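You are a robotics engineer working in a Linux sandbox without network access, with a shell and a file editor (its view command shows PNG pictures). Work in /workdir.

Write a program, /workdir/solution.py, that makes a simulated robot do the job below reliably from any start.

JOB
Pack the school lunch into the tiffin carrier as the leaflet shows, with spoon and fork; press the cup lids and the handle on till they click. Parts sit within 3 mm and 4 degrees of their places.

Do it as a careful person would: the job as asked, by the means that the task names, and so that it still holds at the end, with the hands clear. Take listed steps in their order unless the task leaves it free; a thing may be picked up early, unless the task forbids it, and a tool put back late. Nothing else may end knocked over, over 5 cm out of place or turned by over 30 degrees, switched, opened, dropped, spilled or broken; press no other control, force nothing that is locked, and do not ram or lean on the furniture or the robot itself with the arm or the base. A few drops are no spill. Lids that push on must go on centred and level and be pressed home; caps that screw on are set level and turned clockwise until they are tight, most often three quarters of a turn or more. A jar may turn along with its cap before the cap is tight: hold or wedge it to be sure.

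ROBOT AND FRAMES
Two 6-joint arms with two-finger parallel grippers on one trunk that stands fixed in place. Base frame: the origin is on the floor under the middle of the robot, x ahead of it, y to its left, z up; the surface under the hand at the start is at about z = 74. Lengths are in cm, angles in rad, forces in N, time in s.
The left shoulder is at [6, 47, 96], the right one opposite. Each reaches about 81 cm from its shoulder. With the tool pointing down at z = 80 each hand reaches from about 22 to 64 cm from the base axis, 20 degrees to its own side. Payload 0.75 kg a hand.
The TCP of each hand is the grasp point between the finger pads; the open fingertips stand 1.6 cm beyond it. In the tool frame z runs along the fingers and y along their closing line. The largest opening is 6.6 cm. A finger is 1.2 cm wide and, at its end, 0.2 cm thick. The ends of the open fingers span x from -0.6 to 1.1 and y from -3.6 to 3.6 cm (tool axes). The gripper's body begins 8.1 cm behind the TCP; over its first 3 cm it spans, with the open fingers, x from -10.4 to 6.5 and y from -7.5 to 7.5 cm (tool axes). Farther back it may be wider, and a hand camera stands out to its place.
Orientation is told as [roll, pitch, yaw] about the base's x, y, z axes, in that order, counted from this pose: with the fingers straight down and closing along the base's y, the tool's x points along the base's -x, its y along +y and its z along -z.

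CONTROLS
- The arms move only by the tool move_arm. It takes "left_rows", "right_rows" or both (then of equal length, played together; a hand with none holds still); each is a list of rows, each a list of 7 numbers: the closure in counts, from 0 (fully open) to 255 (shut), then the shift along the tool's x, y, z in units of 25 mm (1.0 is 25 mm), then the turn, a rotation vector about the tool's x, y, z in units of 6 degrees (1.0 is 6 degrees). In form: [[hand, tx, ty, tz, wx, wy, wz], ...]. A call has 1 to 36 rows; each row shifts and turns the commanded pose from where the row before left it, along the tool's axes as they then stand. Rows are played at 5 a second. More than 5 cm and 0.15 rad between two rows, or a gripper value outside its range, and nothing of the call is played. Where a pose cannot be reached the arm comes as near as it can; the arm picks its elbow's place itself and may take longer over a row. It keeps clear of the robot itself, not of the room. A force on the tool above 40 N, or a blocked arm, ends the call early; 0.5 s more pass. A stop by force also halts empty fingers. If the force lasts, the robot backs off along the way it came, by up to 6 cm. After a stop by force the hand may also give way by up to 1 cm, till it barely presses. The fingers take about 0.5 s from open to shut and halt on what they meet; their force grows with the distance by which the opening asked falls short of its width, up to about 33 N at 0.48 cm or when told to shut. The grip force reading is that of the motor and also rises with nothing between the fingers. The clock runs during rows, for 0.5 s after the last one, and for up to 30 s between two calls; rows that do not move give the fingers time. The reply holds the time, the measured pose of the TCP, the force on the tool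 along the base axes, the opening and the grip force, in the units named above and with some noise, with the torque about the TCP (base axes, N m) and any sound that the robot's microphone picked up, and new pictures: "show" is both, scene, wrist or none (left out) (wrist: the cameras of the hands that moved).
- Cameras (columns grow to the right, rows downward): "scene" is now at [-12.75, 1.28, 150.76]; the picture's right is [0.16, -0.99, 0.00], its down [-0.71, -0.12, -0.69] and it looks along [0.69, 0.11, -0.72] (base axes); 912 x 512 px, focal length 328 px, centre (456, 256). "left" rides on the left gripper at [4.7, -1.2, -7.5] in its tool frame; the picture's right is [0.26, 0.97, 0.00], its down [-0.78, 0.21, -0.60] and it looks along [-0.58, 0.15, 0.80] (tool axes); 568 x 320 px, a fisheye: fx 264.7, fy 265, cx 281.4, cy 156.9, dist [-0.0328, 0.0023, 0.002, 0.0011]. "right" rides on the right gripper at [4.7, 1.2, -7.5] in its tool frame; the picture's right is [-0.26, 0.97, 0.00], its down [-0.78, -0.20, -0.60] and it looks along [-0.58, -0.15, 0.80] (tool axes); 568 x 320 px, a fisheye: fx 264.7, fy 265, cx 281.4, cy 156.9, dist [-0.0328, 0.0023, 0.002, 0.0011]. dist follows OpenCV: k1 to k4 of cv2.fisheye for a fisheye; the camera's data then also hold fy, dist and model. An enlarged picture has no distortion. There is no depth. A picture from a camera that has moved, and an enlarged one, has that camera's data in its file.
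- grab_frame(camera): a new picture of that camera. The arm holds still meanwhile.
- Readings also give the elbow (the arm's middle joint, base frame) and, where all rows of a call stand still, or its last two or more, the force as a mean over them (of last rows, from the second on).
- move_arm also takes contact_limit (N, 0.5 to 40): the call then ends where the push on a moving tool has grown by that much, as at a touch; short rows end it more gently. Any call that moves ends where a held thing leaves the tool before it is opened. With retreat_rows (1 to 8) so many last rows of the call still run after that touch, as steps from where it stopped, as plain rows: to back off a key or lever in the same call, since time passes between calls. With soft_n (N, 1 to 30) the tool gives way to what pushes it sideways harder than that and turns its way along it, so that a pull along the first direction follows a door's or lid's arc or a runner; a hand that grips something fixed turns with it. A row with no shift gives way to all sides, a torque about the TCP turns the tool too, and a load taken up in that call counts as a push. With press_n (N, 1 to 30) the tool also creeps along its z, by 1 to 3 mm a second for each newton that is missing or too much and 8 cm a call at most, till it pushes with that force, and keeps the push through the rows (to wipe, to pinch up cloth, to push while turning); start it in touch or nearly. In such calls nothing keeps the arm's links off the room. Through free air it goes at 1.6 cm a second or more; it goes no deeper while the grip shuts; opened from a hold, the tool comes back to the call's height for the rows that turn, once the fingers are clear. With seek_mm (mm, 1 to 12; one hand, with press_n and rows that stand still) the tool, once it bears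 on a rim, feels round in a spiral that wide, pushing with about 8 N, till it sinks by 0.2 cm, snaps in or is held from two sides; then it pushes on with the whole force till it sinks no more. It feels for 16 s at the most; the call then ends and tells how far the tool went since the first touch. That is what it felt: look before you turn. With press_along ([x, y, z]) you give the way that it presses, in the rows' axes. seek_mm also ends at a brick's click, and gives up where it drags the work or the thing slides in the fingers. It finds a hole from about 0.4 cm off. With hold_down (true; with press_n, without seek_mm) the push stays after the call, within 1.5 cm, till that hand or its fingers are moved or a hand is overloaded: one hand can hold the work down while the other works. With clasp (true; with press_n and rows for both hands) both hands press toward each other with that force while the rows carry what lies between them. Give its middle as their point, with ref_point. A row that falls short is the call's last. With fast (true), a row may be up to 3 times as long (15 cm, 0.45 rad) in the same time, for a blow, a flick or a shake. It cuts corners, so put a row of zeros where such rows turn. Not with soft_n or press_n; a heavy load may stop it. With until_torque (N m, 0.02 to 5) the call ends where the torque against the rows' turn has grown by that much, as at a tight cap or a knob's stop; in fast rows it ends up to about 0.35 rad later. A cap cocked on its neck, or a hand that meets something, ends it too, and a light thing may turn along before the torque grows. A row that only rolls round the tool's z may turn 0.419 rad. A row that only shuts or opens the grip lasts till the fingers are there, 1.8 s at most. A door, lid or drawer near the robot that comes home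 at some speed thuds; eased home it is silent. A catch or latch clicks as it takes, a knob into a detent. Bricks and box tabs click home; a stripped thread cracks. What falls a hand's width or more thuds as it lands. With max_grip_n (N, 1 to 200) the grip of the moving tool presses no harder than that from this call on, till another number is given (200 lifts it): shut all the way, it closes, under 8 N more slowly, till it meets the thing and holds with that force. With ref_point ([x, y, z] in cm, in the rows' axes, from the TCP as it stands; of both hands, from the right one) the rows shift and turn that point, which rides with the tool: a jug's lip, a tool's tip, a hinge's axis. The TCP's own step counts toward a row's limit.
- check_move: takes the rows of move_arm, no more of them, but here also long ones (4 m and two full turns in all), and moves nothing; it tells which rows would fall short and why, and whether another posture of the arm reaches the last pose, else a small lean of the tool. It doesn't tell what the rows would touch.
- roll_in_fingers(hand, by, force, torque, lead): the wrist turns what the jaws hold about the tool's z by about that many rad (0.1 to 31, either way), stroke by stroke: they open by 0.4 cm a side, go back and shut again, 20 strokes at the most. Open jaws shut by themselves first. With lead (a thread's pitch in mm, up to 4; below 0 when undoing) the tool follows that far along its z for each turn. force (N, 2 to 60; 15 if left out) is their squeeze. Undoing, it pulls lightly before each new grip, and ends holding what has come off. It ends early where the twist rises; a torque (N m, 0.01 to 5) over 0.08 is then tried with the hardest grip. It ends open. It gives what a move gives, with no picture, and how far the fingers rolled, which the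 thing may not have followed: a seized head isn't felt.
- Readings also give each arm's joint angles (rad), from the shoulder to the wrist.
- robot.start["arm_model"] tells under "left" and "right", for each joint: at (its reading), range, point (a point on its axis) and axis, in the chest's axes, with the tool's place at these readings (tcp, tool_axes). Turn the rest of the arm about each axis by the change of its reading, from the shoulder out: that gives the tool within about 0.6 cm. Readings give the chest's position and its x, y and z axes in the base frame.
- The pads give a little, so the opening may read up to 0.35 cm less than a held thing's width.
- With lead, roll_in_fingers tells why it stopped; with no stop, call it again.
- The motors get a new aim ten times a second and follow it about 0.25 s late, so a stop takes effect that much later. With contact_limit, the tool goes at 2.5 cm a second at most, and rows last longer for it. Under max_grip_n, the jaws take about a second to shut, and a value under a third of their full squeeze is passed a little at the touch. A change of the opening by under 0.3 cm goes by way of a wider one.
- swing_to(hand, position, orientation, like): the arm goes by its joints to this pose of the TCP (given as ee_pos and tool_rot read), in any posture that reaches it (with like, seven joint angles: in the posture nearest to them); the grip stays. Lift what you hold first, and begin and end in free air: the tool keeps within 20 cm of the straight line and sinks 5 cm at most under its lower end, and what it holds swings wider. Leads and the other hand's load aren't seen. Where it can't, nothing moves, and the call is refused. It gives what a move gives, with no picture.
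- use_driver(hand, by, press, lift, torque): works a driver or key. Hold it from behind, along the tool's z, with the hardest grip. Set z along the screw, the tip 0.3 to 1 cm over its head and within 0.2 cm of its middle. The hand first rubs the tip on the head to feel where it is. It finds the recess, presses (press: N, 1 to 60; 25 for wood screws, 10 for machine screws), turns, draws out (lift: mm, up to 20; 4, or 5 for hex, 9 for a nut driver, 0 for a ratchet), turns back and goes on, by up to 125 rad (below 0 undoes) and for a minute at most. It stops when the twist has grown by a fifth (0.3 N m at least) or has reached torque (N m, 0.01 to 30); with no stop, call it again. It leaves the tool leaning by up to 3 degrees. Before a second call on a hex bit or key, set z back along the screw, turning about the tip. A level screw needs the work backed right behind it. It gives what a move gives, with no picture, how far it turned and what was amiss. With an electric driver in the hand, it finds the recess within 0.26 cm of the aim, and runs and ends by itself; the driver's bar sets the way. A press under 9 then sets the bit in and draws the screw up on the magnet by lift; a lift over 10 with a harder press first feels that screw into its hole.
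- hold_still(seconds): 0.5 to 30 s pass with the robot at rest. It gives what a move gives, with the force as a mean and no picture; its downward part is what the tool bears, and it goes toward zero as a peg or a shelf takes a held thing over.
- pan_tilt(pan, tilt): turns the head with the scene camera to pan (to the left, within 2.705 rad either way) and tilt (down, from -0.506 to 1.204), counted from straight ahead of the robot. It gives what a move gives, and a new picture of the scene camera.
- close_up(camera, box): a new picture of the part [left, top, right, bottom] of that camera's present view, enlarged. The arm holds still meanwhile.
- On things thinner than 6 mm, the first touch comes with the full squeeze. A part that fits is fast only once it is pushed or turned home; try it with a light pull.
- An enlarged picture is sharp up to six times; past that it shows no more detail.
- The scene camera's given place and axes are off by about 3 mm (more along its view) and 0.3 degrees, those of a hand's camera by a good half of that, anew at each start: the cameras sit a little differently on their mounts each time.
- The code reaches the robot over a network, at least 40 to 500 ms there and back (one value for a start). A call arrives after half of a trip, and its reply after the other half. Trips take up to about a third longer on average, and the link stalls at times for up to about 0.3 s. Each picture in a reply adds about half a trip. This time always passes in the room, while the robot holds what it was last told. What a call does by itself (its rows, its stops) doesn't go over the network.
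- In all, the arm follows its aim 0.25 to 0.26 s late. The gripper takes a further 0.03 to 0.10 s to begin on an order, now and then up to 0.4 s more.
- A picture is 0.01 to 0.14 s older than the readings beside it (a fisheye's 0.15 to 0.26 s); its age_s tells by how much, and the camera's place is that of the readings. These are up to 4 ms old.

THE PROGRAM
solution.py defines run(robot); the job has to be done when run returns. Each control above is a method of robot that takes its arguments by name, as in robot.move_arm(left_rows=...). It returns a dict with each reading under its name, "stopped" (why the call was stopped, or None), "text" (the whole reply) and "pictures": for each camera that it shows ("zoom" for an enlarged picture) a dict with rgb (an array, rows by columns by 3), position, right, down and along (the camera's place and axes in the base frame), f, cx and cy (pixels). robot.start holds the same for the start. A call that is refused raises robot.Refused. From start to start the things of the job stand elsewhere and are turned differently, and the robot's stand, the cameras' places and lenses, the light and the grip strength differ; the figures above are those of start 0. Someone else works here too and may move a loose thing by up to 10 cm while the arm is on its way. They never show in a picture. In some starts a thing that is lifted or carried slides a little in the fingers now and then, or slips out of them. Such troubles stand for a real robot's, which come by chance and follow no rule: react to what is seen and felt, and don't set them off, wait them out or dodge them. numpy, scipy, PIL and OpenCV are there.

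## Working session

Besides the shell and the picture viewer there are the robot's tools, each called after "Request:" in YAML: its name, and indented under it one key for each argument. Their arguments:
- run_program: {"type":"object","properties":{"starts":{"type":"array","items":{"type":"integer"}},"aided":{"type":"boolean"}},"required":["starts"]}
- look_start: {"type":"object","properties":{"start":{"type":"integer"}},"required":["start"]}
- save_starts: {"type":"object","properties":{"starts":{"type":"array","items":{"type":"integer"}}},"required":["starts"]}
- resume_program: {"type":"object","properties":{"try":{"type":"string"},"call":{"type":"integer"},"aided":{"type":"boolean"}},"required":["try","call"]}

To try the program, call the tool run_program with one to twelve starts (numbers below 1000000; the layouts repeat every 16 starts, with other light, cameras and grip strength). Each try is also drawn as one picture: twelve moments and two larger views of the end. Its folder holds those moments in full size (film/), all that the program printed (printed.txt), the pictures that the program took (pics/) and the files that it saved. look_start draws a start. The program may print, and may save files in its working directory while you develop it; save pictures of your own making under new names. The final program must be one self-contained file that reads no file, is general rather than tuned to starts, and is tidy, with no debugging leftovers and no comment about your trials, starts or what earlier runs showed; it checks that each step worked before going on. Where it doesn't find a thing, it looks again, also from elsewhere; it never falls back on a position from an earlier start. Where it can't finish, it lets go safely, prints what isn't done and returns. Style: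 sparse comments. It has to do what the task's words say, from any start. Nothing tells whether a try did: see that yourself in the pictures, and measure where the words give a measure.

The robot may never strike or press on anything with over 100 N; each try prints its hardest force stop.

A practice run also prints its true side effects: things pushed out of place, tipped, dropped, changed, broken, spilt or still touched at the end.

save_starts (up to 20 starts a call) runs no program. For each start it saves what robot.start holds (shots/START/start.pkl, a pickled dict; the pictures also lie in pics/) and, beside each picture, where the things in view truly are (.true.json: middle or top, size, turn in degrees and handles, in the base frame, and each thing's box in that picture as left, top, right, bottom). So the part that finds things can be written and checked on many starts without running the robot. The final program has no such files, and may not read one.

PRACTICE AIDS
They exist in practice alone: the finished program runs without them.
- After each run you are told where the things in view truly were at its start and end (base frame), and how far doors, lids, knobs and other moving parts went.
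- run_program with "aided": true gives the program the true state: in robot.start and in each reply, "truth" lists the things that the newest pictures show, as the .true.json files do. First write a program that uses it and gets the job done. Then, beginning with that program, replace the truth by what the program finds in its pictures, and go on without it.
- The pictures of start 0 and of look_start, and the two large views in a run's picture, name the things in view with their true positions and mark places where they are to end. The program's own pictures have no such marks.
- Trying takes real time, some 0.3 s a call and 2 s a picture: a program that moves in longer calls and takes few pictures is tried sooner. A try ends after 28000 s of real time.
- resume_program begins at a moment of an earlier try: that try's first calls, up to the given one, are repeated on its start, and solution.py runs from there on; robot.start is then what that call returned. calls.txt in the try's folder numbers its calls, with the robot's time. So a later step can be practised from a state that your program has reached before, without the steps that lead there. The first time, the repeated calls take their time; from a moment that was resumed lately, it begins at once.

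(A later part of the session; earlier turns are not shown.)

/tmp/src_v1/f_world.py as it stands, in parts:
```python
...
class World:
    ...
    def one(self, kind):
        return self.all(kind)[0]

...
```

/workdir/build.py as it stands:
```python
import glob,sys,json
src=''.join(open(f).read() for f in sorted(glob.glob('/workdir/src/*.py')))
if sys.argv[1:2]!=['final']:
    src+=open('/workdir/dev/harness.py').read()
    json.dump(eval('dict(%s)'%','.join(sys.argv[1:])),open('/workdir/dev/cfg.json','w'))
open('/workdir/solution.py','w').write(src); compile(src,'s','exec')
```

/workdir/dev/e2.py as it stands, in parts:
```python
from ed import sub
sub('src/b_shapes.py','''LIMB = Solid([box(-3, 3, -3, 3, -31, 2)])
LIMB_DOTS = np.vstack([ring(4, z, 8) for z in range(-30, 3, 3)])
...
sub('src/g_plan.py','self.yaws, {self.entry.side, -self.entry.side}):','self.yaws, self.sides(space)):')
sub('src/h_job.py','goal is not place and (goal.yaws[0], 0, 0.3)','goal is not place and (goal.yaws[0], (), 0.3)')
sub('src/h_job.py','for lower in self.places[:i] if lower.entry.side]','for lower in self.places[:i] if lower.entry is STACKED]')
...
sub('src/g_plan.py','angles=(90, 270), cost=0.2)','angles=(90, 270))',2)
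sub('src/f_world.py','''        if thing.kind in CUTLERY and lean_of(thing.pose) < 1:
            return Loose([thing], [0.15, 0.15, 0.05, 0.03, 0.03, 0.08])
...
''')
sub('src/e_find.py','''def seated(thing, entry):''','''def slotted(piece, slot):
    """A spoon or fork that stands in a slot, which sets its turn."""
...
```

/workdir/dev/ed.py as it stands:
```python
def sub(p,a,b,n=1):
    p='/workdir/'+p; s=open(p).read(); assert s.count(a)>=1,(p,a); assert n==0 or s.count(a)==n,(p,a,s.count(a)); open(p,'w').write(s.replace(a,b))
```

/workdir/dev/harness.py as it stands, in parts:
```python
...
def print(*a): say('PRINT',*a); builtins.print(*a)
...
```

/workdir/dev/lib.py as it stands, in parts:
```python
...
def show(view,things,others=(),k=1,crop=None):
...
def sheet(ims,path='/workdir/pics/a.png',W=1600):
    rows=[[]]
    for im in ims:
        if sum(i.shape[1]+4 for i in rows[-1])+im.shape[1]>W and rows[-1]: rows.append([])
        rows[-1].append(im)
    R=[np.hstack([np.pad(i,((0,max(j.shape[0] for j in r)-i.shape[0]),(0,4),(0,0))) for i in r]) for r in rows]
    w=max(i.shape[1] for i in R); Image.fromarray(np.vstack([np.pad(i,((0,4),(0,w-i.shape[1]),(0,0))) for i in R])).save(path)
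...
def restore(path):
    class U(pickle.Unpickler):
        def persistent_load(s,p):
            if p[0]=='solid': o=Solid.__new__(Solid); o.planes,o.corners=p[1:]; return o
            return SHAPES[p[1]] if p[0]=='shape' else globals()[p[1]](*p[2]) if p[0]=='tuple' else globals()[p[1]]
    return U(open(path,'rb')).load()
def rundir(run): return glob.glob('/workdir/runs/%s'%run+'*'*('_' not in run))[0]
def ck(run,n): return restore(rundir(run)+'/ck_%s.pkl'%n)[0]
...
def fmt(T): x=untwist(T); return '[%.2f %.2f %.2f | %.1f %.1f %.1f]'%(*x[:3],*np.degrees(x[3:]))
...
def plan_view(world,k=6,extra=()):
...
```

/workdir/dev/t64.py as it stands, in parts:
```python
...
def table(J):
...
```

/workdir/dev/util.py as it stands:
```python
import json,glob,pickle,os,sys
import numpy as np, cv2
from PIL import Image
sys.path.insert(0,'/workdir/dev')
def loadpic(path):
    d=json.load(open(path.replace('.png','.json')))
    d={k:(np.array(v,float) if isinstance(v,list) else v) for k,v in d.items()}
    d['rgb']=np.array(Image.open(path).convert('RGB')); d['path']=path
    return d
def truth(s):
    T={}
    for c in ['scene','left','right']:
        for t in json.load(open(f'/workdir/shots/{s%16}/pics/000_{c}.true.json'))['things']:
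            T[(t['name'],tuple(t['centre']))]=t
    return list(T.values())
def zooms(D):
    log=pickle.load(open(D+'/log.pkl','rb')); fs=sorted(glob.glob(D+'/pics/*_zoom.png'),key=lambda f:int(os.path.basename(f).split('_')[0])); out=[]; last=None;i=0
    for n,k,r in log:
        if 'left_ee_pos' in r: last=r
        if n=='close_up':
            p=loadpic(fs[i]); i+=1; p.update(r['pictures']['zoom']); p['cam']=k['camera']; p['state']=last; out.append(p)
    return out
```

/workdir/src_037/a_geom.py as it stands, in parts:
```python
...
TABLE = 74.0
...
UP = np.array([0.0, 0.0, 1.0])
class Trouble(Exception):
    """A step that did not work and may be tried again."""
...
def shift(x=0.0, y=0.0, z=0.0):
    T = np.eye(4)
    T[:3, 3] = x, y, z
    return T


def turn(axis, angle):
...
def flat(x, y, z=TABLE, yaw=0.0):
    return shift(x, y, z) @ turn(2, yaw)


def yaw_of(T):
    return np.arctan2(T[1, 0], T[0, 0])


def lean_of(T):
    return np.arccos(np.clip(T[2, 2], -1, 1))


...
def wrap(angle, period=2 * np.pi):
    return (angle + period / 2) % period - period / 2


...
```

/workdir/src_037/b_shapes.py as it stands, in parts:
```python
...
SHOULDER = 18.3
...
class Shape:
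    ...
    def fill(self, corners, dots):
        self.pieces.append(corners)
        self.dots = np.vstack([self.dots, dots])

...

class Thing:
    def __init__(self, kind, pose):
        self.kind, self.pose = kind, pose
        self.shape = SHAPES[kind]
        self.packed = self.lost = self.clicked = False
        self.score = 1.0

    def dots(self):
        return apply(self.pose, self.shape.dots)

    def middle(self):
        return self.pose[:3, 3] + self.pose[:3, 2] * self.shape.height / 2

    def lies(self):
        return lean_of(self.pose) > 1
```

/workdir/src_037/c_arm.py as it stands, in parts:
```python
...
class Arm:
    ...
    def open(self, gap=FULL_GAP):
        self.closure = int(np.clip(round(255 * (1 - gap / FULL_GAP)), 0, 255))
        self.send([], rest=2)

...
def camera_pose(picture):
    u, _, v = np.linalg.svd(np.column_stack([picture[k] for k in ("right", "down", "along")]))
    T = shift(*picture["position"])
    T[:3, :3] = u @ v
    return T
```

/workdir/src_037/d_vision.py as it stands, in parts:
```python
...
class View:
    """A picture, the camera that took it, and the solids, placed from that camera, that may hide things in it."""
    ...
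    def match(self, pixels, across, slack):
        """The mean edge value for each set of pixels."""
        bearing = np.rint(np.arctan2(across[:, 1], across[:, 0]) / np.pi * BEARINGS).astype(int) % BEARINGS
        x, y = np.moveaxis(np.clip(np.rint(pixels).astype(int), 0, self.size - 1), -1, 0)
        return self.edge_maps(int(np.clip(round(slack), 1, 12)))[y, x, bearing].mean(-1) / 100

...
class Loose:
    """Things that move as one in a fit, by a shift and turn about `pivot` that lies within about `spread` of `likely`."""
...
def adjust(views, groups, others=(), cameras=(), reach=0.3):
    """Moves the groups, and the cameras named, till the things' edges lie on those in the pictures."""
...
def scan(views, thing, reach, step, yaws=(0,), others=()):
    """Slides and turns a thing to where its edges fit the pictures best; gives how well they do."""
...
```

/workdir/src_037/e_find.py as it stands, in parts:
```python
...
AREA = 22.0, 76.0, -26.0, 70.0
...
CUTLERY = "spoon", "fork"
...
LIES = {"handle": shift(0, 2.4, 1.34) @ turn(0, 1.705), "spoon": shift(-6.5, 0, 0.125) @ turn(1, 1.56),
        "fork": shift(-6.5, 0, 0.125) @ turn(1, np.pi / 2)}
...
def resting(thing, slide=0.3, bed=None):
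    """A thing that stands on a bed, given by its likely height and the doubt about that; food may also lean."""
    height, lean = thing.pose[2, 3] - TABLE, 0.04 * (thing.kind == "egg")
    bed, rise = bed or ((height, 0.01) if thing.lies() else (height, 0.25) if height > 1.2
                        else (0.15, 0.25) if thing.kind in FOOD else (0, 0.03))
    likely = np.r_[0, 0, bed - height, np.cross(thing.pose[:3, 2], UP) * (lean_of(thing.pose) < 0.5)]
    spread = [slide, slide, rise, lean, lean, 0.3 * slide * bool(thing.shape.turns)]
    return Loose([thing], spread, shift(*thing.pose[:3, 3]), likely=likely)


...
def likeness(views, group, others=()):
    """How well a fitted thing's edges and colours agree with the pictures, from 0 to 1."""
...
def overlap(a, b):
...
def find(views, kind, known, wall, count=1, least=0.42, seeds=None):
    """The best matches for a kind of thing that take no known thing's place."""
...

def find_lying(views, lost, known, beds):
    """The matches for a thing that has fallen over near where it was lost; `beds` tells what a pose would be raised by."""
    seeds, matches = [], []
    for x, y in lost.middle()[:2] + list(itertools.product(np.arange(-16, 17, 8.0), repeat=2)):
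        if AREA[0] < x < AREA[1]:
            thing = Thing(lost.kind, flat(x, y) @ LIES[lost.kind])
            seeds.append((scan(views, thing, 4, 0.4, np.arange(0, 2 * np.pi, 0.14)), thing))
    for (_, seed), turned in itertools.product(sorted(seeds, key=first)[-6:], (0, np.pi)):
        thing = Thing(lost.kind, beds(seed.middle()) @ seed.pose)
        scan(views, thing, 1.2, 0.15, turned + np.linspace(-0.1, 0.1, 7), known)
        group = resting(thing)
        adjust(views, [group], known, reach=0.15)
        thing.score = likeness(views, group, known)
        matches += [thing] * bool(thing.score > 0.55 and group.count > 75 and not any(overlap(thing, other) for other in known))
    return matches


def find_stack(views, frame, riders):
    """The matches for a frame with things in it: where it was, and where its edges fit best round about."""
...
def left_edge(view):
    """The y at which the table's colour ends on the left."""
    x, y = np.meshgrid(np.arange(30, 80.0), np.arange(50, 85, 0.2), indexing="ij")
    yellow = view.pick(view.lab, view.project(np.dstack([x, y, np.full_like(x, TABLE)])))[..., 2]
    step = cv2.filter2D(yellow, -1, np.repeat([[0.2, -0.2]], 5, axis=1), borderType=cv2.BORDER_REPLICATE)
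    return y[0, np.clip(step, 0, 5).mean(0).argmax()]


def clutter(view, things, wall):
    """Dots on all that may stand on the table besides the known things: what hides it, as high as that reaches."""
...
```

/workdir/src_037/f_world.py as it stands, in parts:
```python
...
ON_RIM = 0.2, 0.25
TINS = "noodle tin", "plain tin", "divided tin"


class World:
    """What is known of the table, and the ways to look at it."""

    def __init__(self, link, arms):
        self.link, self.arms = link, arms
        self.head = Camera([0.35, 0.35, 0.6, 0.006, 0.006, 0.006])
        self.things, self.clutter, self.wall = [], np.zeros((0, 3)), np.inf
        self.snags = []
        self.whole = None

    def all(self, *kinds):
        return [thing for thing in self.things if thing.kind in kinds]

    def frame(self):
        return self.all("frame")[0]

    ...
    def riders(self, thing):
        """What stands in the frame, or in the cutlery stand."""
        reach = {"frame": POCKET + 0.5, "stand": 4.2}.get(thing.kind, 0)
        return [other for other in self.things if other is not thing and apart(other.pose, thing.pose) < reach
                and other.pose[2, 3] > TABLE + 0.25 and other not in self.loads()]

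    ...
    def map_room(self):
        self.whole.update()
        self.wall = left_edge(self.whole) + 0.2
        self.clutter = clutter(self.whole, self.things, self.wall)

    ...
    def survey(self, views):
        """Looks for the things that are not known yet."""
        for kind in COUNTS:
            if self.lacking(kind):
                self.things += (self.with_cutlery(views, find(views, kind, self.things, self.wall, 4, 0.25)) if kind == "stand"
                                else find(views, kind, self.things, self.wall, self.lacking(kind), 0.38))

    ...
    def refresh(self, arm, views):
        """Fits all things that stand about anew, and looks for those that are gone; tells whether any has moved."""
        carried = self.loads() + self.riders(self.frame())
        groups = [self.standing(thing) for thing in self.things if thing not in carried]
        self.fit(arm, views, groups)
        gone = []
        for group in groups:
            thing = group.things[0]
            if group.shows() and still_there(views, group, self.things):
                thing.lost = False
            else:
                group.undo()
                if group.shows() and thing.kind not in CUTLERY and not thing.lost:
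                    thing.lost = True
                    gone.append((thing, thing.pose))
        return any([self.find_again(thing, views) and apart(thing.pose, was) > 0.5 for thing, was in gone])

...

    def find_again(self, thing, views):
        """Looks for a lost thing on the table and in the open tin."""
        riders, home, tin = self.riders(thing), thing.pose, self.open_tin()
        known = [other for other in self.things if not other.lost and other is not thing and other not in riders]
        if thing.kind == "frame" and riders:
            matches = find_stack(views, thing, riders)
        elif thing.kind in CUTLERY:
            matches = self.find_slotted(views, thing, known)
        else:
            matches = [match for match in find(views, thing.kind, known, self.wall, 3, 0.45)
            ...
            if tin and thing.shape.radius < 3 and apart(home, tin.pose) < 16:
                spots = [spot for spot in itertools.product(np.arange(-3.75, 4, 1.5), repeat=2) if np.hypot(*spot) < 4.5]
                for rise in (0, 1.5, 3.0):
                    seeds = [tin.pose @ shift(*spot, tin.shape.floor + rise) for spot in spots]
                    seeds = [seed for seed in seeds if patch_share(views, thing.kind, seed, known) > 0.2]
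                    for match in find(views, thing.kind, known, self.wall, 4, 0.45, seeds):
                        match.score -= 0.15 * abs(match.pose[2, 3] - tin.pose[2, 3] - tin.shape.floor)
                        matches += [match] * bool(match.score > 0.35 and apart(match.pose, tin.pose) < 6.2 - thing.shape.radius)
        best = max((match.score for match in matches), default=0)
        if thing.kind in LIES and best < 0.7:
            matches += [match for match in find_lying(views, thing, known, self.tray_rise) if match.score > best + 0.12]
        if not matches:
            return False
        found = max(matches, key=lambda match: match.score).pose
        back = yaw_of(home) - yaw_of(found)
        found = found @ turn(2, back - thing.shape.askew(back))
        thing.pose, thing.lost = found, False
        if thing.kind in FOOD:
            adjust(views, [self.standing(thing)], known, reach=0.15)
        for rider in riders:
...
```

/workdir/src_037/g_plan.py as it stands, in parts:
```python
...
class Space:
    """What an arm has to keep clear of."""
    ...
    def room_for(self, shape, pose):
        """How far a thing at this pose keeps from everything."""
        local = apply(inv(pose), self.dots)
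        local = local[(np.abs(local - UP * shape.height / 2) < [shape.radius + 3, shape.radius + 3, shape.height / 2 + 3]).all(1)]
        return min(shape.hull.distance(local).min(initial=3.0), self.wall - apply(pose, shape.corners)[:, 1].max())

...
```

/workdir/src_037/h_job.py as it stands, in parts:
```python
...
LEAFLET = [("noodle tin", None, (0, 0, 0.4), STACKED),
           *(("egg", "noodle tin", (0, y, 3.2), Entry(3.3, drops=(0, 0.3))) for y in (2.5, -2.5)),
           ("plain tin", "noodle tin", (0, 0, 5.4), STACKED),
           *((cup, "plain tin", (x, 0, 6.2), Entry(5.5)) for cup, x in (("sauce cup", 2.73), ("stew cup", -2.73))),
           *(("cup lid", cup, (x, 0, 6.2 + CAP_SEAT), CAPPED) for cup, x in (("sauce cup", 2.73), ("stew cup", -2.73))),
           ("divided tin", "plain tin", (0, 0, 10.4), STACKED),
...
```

View /workdir/pics/a.png

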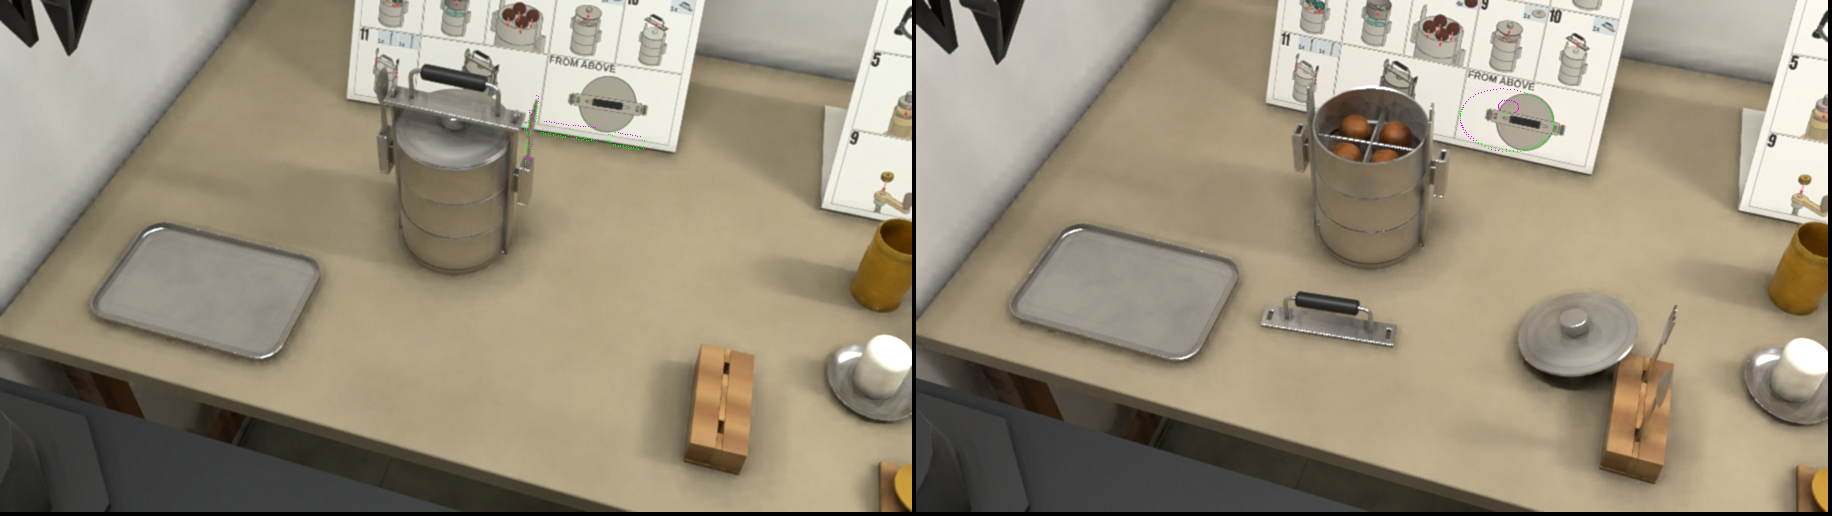

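```bash
cd /workdir/dev; cat > /tmp/e1.py <<'E'
from ed import sub
sub('src/b_shapes.py','''        return lean_of(self.pose) > 1
''','''        return lean_of(self.pose) > 1

    def propped(self):
        return self.kind in (*TINS, "lid") and not self.packed and 0.1 < lean_of(self.pose) < 0.9
''')
sub('src/b_shapes.py','''class Thing:
''','''TINS = "noodle tin", "plain tin", "divided tin"


class Thing:
''')
sub('src/f_world.py','''TINS = "noodle tin", "plain tin", "divided tin"
''','')
sub('src/e_find.py','''    height, lean = thing.pose[2, 3] - TABLE, 0.04 * (thing.kind == "egg")
''','''    if thing.propped():
        foot = min(thing.dots(), key=lambda dot: dot[2])
        spread = [slide, slide, 0.15, 0.06, 0.06, 0.3 * slide * bool(thing.shape.turns)]
        return Loose([thing], spread, shift(*foot), likely=np.r_[UP * (TABLE - foot[2]), 0, 0, 0])
    height, lean = thing.pose[2, 3] - TABLE, 0.04 * (thing.kind == "egg")
''')
sub('src/e_find.py','''def find_lying(views, lost, known, beds):
    """The matches for a thing that has fallen over near where it was lost; `beds` tells what a pose would be raised by."""
    seeds, matches = [], []
    for x, y in lost.middle()[:2] + list(itertools.product(np.arange(-16, 17, 8.0), repeat=2)):
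        if AREA[0] < x < AREA[1]:
            thing = Thing(lost.kind, flat(x, y) @ LIES[lost.kind])
            seeds.append((scan(views, thing, 4, 0.4, np.arange(0, 2 * np.pi, 0.14)), thing))
    for (_, seed), turned in itertools.product(sorted(seeds, key=first)[-6:], (0, np.pi)):
        thing = Thing(lost.kind, beds(seed.middle()) @ seed.pose)
        scan(views, thing, 1.2, 0.15, turned + np.linspace(-0.1, 0.1, 7), known)
        group = resting(thing)
        adjust(views, [group], known, reach=0.15)
        thing.score = likeness(views, group, known)
        matches += [thing] * bool(thing.score > 0.55 and group.count > 75 and not any(overlap(thing, other) for other in known))
    return matches
''','''def fallen_seeds(views, lost, poses, turn_step):
    """The best rough matches round about where a thing was lost, for these ways of lying on the table."""
    seeds = []
    for x, y in lost.middle()[:2] + list(itertools.product(np.arange(-16, 17, 8.0), repeat=2)):
        for pose in poses if AREA[0] < x < AREA[1] else ():
            thing = Thing(lost.kind, flat(x, y) @ pose)
            seeds.append((scan(views, thing, 4, 0.4, np.arange(0, 2 * np.pi, turn_step)), thing))
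    return [thing for _, thing in sorted(seeds, key=first)[-6:]]


def bears_out(views, thing, known):
    """Fits a rough match, and tells whether it is a good one."""
    group = resting(thing)
    adjust(views, [group], known, reach=0.15)
    thing.score = likeness(views, group, known)
    return thing.score > 0.55 and group.count > 75 and not any(overlap(thing, other) for other in known)


def find_lying(views, lost, known, beds):
    """The matches for a thing that has fallen over; `beds` tells what a pose would be raised by."""
    for seed, turned in itertools.product(fallen_seeds(views, lost, [LIES[lost.kind]], 0.14), (0, np.pi)):
        thing = Thing(lost.kind, beds(seed.middle()) @ seed.pose)
        scan(views, thing, 1.2, 0.15, turned + np.linspace(-0.1, 0.1, 7), known)
        if bears_out(views, thing, known):
            yield thing


def find_propped(views, lost, known):
    """The matches for a tin or lid that has come down with its edge on something."""
    shape = lost.shape
    poses = [shift(z=shape.radius * np.sin(lean)) @ turn(1, lean) for lean in (0.17, 0.33, 0.52)]
    spins = np.arange(0, 2 * np.pi / shape.turns, 0.2) if shape.turns else [0]
    for seed, spin in itertools.product(fallen_seeds(views, lost, poses, 0.4), spins):
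        thing = Thing(lost.kind, seed.pose @ turn(2, spin))
        adjust(views, [resting(thing)], known, reach=0.4)
        if bears_out(views, thing, known) and thing.propped():
            yield thing
''')
sub('src/f_world.py','''        best = max((match.score for match in matches), default=0)
        if thing.kind in LIES and best < 0.7:
            matches += [match for match in find_lying(views, thing, known, self.tray_rise) if match.score > best + 0.12]
''','''        matches = list(filter(self.credible, matches))
        best = max((match.score for match in matches), default=0)
        if thing.kind in (*LIES, *TINS, "lid") and best < 0.7:
            fallen = find_lying(views, thing, known, self.tray_rise) if thing.kind in LIES else find_propped(views, thing, known)
            matches += [match for match in fallen if match.score > best + 0.12 and self.credible(match)]
''')
sub('src/f_world.py','''    def find_again(self, thing, views):
''','''    def credible(self, match):
        """Whether a match is neither a part of the clutter nor at a spot that has led to nothing twice."""
        near = cKDTree(self.clutter[:, :2]).query(match.dots()[:, :2])[0] < 1.1 + 1.1 * match.lies()
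        return near.mean() < 0.6 and sum(np.linalg.norm(match.middle() - spot) < 1.5 for spot in self.dead_ends) < 2

    def find_again(self, thing, views):
''')
sub('src/f_world.py','''        self.snags = []
''','''        self.snags, self.dead_ends = [], []
''')
sub('src/h_job.py','''                thing.lost = True
                raise Trouble(f"the {thing.kind} seems to be out of reach")''','''                thing.lost = True
                world.dead_ends.append(thing.middle())
                raise Trouble(f"the {thing.kind} seems to be out of reach")''')
E
PYTHONPATH=. python3 /tmp/e1.py; sed -n 245,275p ../src/b_shapes.py; ls ../runs/038_start134/pics | head -8
cat > t131.py <<'E'
from lib import *
def world(run,pic,fx,fy,fyaw,kinds):
    W=World(None,[]); P=sorted(glob.glob(rundir(run)+'/pics/*_scene.png'))[-1]; p=loadpic(P); W.whole=View(p,W.head,camera_pose(p)); W.wall=left_edge(W.whole)
    p=loadpic(sorted(glob.glob(rundir(run)+'/pics/*_zoom.png'))[0]); W.survey([View(p,W.head,camera_pose(p))]); W.map_room()
    p=loadpic(rundir(run)+'/pics/%s_zoom.png'%pic); v=View(p,W.head,camera_pose(p))
    F=W.frame(); F.pose=flat(*F.pose[:3,3],wrap(yaw_of(F.pose)+np.pi/4,np.pi)-np.pi/4)
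    W.things=[t for t in W.things if t.shape.radius>3 or t.kind in CUTLERY]
    for k,_,off,_ in LEAFLET:
        if k in kinds: t=W.all(k)[0]; t.pose=F.pose@shift(*off); t.packed=True
    m=max(find_stack([v],F,W.riders(F)),key=lambda m:m.score); home=F.pose
    for t in [*W.riders(F),F]: t.pose=m.pose@inv(home)@t.pose
    print('frame',fmt(F.pose),m.score,[t.kind for t in W.things])
    return W,v
if __name__=='__main__':
    W,v=world('038_start131',648,52.8,22.4,-91,TINS+('lid','handle','spoon','fork'))
    f=W.all('fork')[0]; f.lost=True; f.packed=False; known=[t for t in W.things if t is not f]
    print([(fmt(m.pose),m.score,W.credible(m),np.percentile(cKDTree(W.clutter[:,:2]).query(m.dots()[:,:2])[0],60)) for m in find_lying([v],f,known,W.tray_rise)])
    print(W.find_again(f,[v]),fmt(f.pose)); ims=[show(v,[f],known)]
    W,v=world('038_start134',500,53.7,23,-88,TINS)
    f=W.all('lid')[0]; f.lost=True; f.pose=flat(47,-3,81); known=[t for t in W.things if t is not f]
    print('flat',[(fmt(m.pose),m.score,W.credible(m)) for m in find([v],'lid',known,68,3,.3)])
    t=time.time(); print([(m.middle(),np.degrees(lean_of(m.pose)),m.score,W.credible(m)) for m in find_propped([v],f,known)],time.time()-t)
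    print(W.find_again(f,[v]),fmt(f.pose),f.middle()); sheet(ims+[show(v,[f],known)],W=1900)
    pickle.dump([(t.kind,t.pose,t.packed) for t in W.things]+[W.clutter],open('/tmp/w134.pkl','wb'))
E
time python3 t131.py
```

```text
    shapes = {"frame": frame, "noodle tin": tin_shape(0, 2.8), "plain tin": tin_shape(0, 0.8), "divided tin": divided,
              "lid": lid, "egg": egg, "fritter": fritter, "stew cup": cup_shape(), "sauce cup": cup_shape(),
              "cup lid": cap_shape(0), "closed cup": closed, "handle": handle, "spoon": spoon, "fork": fork, "stand": stand, "tray": tray}
    return {kind: shape.finish() for kind, shape in shapes.items()}


SHAPES = make_shapes()


@functools.lru_cache(None)
def hand_solid(sign, gap, pieces=None):
    """The two fingers, then the gripper's body, cameras and wrist, in the tool frame."""
    finger = np.vstack([box(-0.35, 0.9, 0, 0.2, TIP, TIP), box(-2.5, 2.55, 0.35, 2.7, -3.7, -3.7),
                        box(-3.0, 3.0, 0.45, 2.8, -5.1, -5.1), box(-2.2, 2.2, 0.45, 2.8, -7.4, -7.4)]) + [0, gap / 2, 0]
    depth_camera = np.vstack([box(-11.2, -7.0, -2.4, 2.4, -9.4, -9.4), box(-11.3, -5.8, -2.4, 2.4, -11.5, -11.5),
                              box(-10.5, -5.8, -2.4, 2.4, -13.4, -13.4)])
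    rail = np.vstack([box(-2.2, 2.2, -7.5, 7.5, -10.2, -7.4), box(-3.7, 3.2, -2.5, 2.5, -10.2, -7.9)])
    return Solid([finger, finger * [1, -1, 1], rail,
                  box(3.0, 6.5, sign * 1.2 - 1, sign * 1.2 + 1, -9.3, -7.0), depth_camera,
                  box(-7.0, 2.0, -2.3, 2.3, -13.6, -10.0), box(-3.0, 3.0, -2.8, 2.8, -22.0, -13.6)][:pieces])


UPPER_ARM = Solid([box(-9.5, 4.5, -5, 5, -31, 4.5)])
FOREARM = Solid([box(-4, 4, -4, 4, -31, 3), box(-4, 4, -6, 6, -33, -19)])
LIMB_DOTS = np.vstack([ring(4.5, z, 8) for z in range(-30, 3, 3)])


TINS = "noodle tin", "plain tin", "divided tin"


000_left.json
000_left.png
000_right.json
000_right.png
000_scene.json
000_scene.png
003_scene.json
003_scene.png
frame [52.40 23.10 74.00 | 0.0 -0.0 -91.4] 0.6274509803921569 ['frame', 'noodle tin', 'divided tin', 'plain tin', 'lid', 'stand', 'spoon', 'fork', 'handle', 'tray']
[('[72.82 18.74 74.12 | 66.5 71.0 -66.5]', np.float64(0.9083333333333333), np.False_, np.float64(0.7076676553612813)), ('[73.58 5.31 74.12 | -71.3 68.0 71.3]', np.float64(0.9166666666666666), np.False_, np.float64(0.7643227698321409)), ('[72.46 22.77 74.12 | 65.5 71.6 -65.5]', np.float64(0.6260826964530668), np.False_, np.float64(0.8797476207811056))]
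True [52.21 15.51 82.50 | 0.9 1.0 -91.3]
frame [53.02 23.25 74.00 | -0.0 -0.0 -88.4] 0.7293844367015099 ['frame', 'noodle tin', 'divided tin', 'plain tin', 'lid', 'stand', 'spoon', 'fork', 'handle', 'tray']
flat [('[75.45 12.31 74.00 | 0.0 0.0 -0.0]', np.float64(0.31499615975422424), np.False_)]
[(array([ 44.97, -22.33,  77.  ]), np.float64(16.289428812161926), np.float64(0.6228070175438597), True), (array([43.8 , -0.71, 77.41]), np.float64(21.541677436260223), np.float64(0.8273809523809523), True), (array([43.76, -0.71, 77.46]), np.float64(21.636202979705796), np.float64(0.8520710059171598), True), (array([43.81, -0.72, 77.37]), np.float64(21.1937428915472), np.float64(0.834319526627219), True), (array([43.74, -0.69, 77.51]), np.float64(22.028985587127515), np.float64(0.8392857142857143), True), (array([43.77, -0.71, 77.44]), np.float64(21.544361226937337), np.float64(0.8284023668639053), True)] 2.1050989627838135
True [43.58 -1.19 76.16 | -20.2 7.7 0.0] [43.76 -0.71 77.46]
real	0m22.099s
user	0m21.342s
sys	0m0.879s
```

View /workdir/pics/a.png

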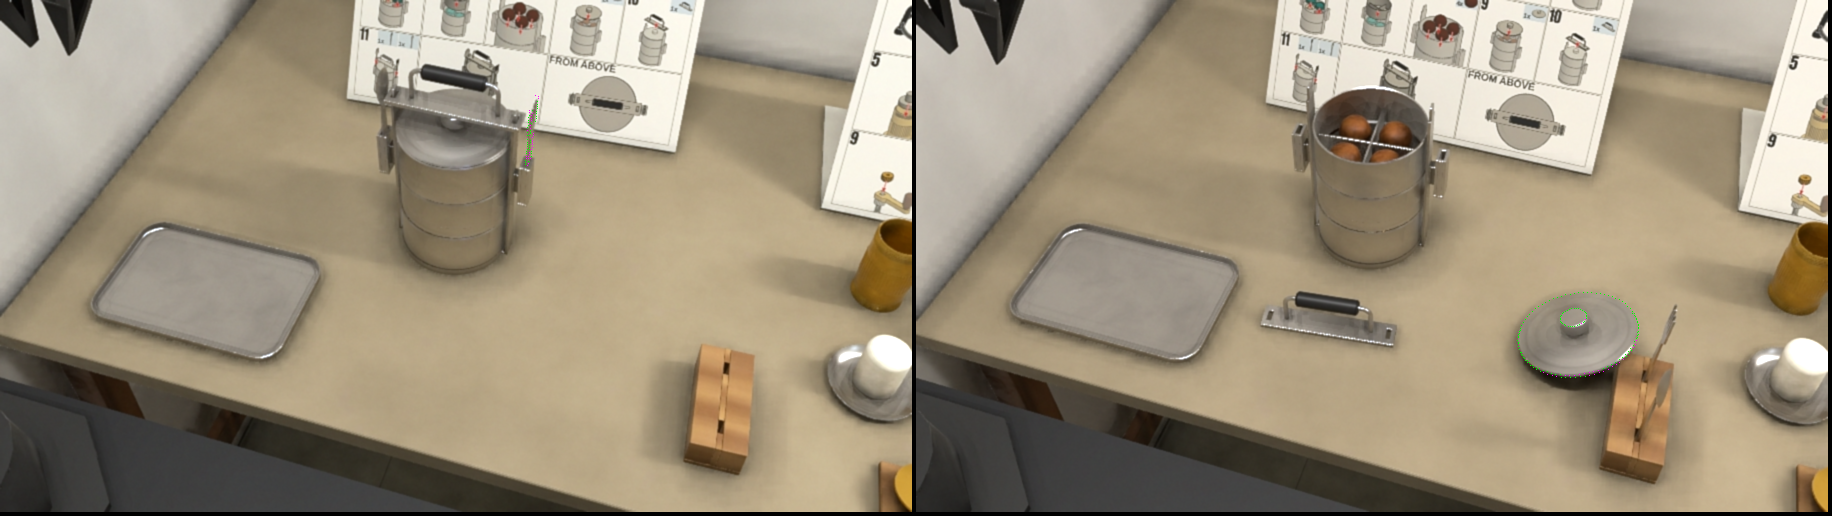

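```bash
cd /workdir/dev; cat > /tmp/e1.py <<'E'
from ed import sub
sub('src/f_world.py','''        near = cKDTree(self.clutter[:, :2]).query(match.dots()[:, :2])[0] < 1.1 + 1.1 * match.lies()
        return near.mean() < 0.6 and sum(np.linalg.norm(match.middle() - spot) < 1.5 for spot in self.dead_ends) < 2
''','''        clear = (np.linalg.norm((self.clutter - match.middle())[:, :2], axis=1) > 1.1 + 1.1 * match.lies()).all()
        return clear and sum(np.linalg.norm(match.middle() - spot) < 1.5 for spot in self.dead_ends) < 2
''')
E
PYTHONPATH=. python3 /tmp/e1.py; ls ../runs/036_start121/ck_* | head -3; awk 'length>140{print FILENAME": "FNR": "$0}' ../src/*.py
cat > t132.py <<'E'
from lib import *
run='036_start121'; n=min(int(f.split('_')[-1][:-4]) for f in glob.glob(rundir(run)+'/ck_*')); 
*L,cl=pickle.load(open('/tmp/w134.pkl','rb'))
class Stop(Exception): pass
for dyaw in (0,):
    J=ck(run,n); W=J.world; W.dead_ends=[]; W.things=[]; W.clutter=cl
    for k,p,pk in L: t=Thing(k,p); t.packed=pk; W.things.append(t)
    for p in J.places:
        p.frame=W.frame()
        if p.kind in TINS: p.thing=W.all(p.kind)[0]; p.filled=True
    place=[p for p in J.places if p.kind=='lid'][0]
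    def take(arm,thing,hold,*a):
        print('take',arm.side,thing.kind,fmt(thing.pose@hold.tool),np.degrees(np.pi-lean_of(hold.tool)),hold.wide)
        on=thing.pose@hold.tool; S=Space(W,arm,[thing]); print([round(S.room_for(thing.shape,shift(z=z)@thing.pose),2) for z in np.arange(0,7,1.)]); raise Stop
    J.take=take; J.park=lambda a:None
    t=time.time()
    try: J.fill(place)
    except Stop: pass
    print(time.time()-t)
E
time python3 t132.py
```

```text
../runs/036_start121/ck_111.pkl
../runs/036_start121/ck_137.pkl
../runs/036_start121/ck_169.pkl
../src/b_shapes.py: 186:         for face, (y0, y1, z) in itertools.product((u - 0.15, u + 0.15), ((-0.9, -0.5, SHOULDER), (0.5, 0.9, SHOULDER), (-0.45, 0.45, 19.7))):
../src/g_plan.py: 298:             return height + lean * min(thing.shape.radius, 5.8) < 0.35 + 0.1 * self.entry.guide and abs(askew) < 0.045 + 0.1 * (self.entry.guide > 1)
take left lid [44.25 -0.22 79.31 | -60.3 -165.8 33.7] 0.0 4.4
[np.float32(0.19), np.float32(1.12), np.float32(1.57), np.float32(1.46), np.float32(1.59), np.float32(1.47), np.float32(1.54)]
0.2616429328918457
real	0m0.713s
user	0m0.868s
sys	0m0.048s
```

```bash
cd /workdir/dev; sed -n 183,188p ../src/b_shapes.py; cat > /tmp/e1.py <<'E'
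from ed import sub
sub('src/b_shapes.py','''        for face, (y0, y1, z) in itertools.product((u - 0.15, u + 0.15), ((-0.9, -0.5, SHOULDER), (0.5, 0.9, SHOULDER), (-0.45, 0.45, 19.7))):
''','''        ledges = (-0.9, -0.5, SHOULDER), (0.5, 0.9, SHOULDER), (-0.45, 0.45, 19.7)
        for face, (y0, y1, z) in itertools.product((u - 0.15, u + 0.15), ledges):
''')
sub('src/g_plan.py','''            return height + lean * min(thing.shape.radius, 5.8) < 0.35 + 0.1 * self.entry.guide and abs(askew) < 0.045 + 0.1 * (self.entry.guide > 1)
''','''            proud = height + lean * min(thing.shape.radius, 5.8)
            return proud < 0.35 + 0.1 * self.entry.guide and abs(askew) < 0.045 + 0.1 * (self.entry.guide > 1)
''')
E
PYTHONPATH=. python3 /tmp/e1.py; python3 t131.py | cut -c1-400; cd ..; cp solution.py final_037.py; python3 build.py final; cp -r src src_039; python3 -c "import solution"; python3 -m pyflakes solution.py 2>&1 | head
```

```text
        u, p = side * POST, side * POCKET
        frame.block(u - 0.15, u + 0.15, -0.9, 0.9, 0, SHOULDER, marked=(2,), step=0.8)
        frame.block(u - 0.15, u + 0.15, -0.475, 0.475, SHOULDER, 19.7, marked=(2,), step=0.25)
        for face, (y0, y1, z) in itertools.product((u - 0.15, u + 0.15), ((-0.9, -0.5, SHOULDER), (0.5, 0.9, SHOULDER), (-0.45, 0.45, 19.7))):
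            frame.line((face, y0, z), (face, y1, z), step=0.12)
        frame.block(p - 0.55, p + 0.55, -0.95, 0.95, 8.3, 13.5, marked=(2,), step=0.6)
frame [52.40 23.10 74.00 | 0.0 -0.0 -91.4] 0.6274509803921569 ['frame', 'noodle tin', 'divided tin', 'plain tin', 'lid', 'stand', 'spoon', 'fork', 'handle', 'tray']
[('[72.82 18.74 74.12 | 66.5 71.0 -66.5]', np.float64(0.9083333333333333), np.False_, np.float64(0.7076676553612813)), ('[73.58 5.31 74.12 | -71.3 68.0 71.3]', np.float64(0.9166666666666666), np.False_, np.float64(0.7643227698321409)), ('[72.46 22.77 74.12 | 65.5 71.6 -65.5]', np.float64(0.6260826964530668), np.False_, np.float64(0.8797476207811056))]
True [52.21 15.51 82.50 | 0.9 1.0 -91.3]
frame [53.02 23.25 74.00 | -0.0 -0.0 -88.4] 0.7293844367015099 ['frame', 'noodle tin', 'divided tin', 'plain tin', 'lid', 'stand', 'spoon', 'fork', 'handle', 'tray']
flat [('[75.45 12.31 74.00 | 0.0 0.0 -0.0]', np.float64(0.31499615975422424), np.False_)]
[(array([ 44.97, -22.33,  77.  ]), np.float64(16.289428812161926), np.float64(0.6228070175438597), True), (array([43.8 , -0.71, 77.41]), np.float64(21.541677436260223), np.float64(0.8273809523809523), True), (array([43.76, -0.71, 77.46]), np.float64(21.636202979705796), np.float64(0.8520710059171598), True), (array([43.81, -0.72, 77.37]), np.float64(21.1937428915472), np.float64(0.834319526627219)
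True [43.58 -1.19 76.16 | -20.2 7.7 0.0] [43.76 -0.71 77.46]
python3.13: No module named pyflakes
```

```bash
cd /workdir/dev; cat > t133.py <<'E'
from lib import *
*L,cl=pickle.load(open('/tmp/w134.pkl','rb'))
W=World(None,[]); W.clutter=cl; W.things=[Thing(k,p) for k,p,_ in L]
d=np.hypot(cl[:,0]-44.97,cl[:,1]+22.33); print(np.sort(d)[:10])
p=loadpic(rundir('038_start134')+'/pics/003_scene.png')
sheet([plan_view(W),p['rgb']],W=1900)
E
python3 t133.py
```

```text
[3.03 3.03 3.03 3.33 3.8  3.8  4.03 4.03 4.03 4.06]
```

View /workdir/pics/a.png

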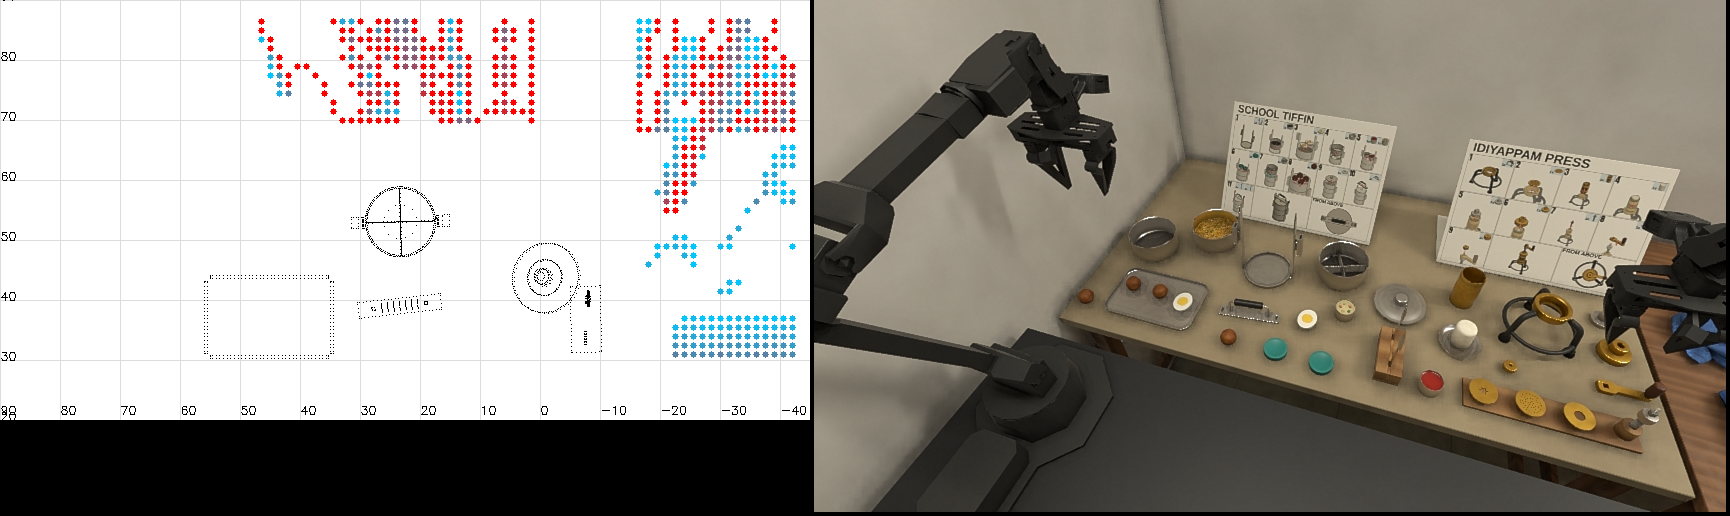

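```bash
cd /workdir/dev; cat > /tmp/e1.py <<'E'
from ed import sub
sub('src/f_world.py','''        clear = (np.linalg.norm((self.clutter - match.middle())[:, :2], axis=1) > 1.1 + 1.1 * match.lies()).all()
        return clear and sum(np.linalg.norm(match.middle() - spot) < 1.5 for spot in self.dead_ends) < 2
''','''        reach = 2.2 if match.lies() else 0.7 * match.shape.corners.max(0)[:2].min()
        covered = np.linalg.norm((self.clutter - match.middle())[:, :2], axis=1) < reach
        return covered.sum() < 4 and sum(np.linalg.norm(match.middle() - spot) < 1.5 for spot in self.dead_ends) < 2
''')
E
PYTHONPATH=. python3 /tmp/e1.py
cat > t134.py <<'E'
from lib import *
for d in sorted(glob.glob('/workdir/runs/03*')):
    c=glob.glob(d+'/ck_*')
    if not c: continue
    try: J=restore(c[0])[0]
    except Exception as e: print(d[-12:],'err'); continue
    cl=J.world.clutter; s=cl[(cl[:,0]<66)&(cl[:,1]>-10)]
    print(d[-12:],len(s),s[:6].round(0).tolist())
E
python3 t134.py; python3 t131.py | cut -c1-200
```

```text
/030_start76 0 []
/030_start78 0 []
/030_start79 0 []
/030_start81 0 []
/030_start85 0 []
/030_start89 0 []
/030_start91 161 [[28.0, -9.0, 76.0], [28.0, -9.0, 77.0], [30.0, -9.0, 74.0], [28.0, -8.0, 76.0], [28.0, -8.0, 77.0], [30.0, -8.0, 74.0]]
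/032_start79 0 []
033_start102 0 []
033_start104 0 []
033_start109 0 []
033_start110 0 []
033_start111 0 []
/033_start96 0 []
/033_start98 0 []
034_start101 0 []
034_start107 164 [[28.0, -9.0, 76.0], [28.0, -9.0, 77.0], [30.0, -9.0, 74.0], [28.0, -8.0, 76.0], [28.0, -8.0, 77.0], [30.0, -8.0, 74.0]]
034_start110 0 []
036_start113 0 []
036_start114 0 []
036_start117 0 []
036_start119 0 []
036_start120 0 []
036_start121 0 []
036_start122 0 []
frame [52.40 23.10 74.00 | 0.0 -0.0 -91.4] 0.6274509803921569 ['frame', 'noodle tin', 'divided tin', 'plain tin', 'lid', 'stand', 'spoon', 'fork', 'handle', 'tray']
[('[72.82 18.74 74.12 | 66.5 71.0 -66.5]', np.float64(0.9083333333333333), np.False_, np.float64(0.7076676553612813)), ('[73.58 5.31 74.12 | -71.3 68.0 71.3]', np.float64(0.9166666666666666), np.False
True [52.21 15.51 82.50 | 0.9 1.0 -91.3]
frame [53.02 23.25 74.00 | -0.0 -0.0 -88.4] 0.7293844367015099 ['frame', 'noodle tin', 'divided tin', 'plain tin', 'lid', 'stand', 'spoon', 'fork', 'handle', 'tray']
flat [('[75.45 12.31 74.00 | 0.0 0.0 -0.0]', np.float64(0.31499615975422424), np.False_)]
[(array([ 44.97, -22.33,  77.  ]), np.float64(16.289428812161926), np.float64(0.6228070175438597), np.False_), (array([43.8 , -0.71, 77.41]), np.float64(21.541677436260223), np.float64(0.8273809523809
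True [43.58 -1.19 76.16 | -20.2 7.7 0.0] [43.76 -0.71 77.46]
```

```bash
cd /workdir; python3 build.py final; rm -r src_039; cp -r src src_039; python3 -c "import solution"; awk 'length>140' solution.py | wc -l
```

```text
0
```

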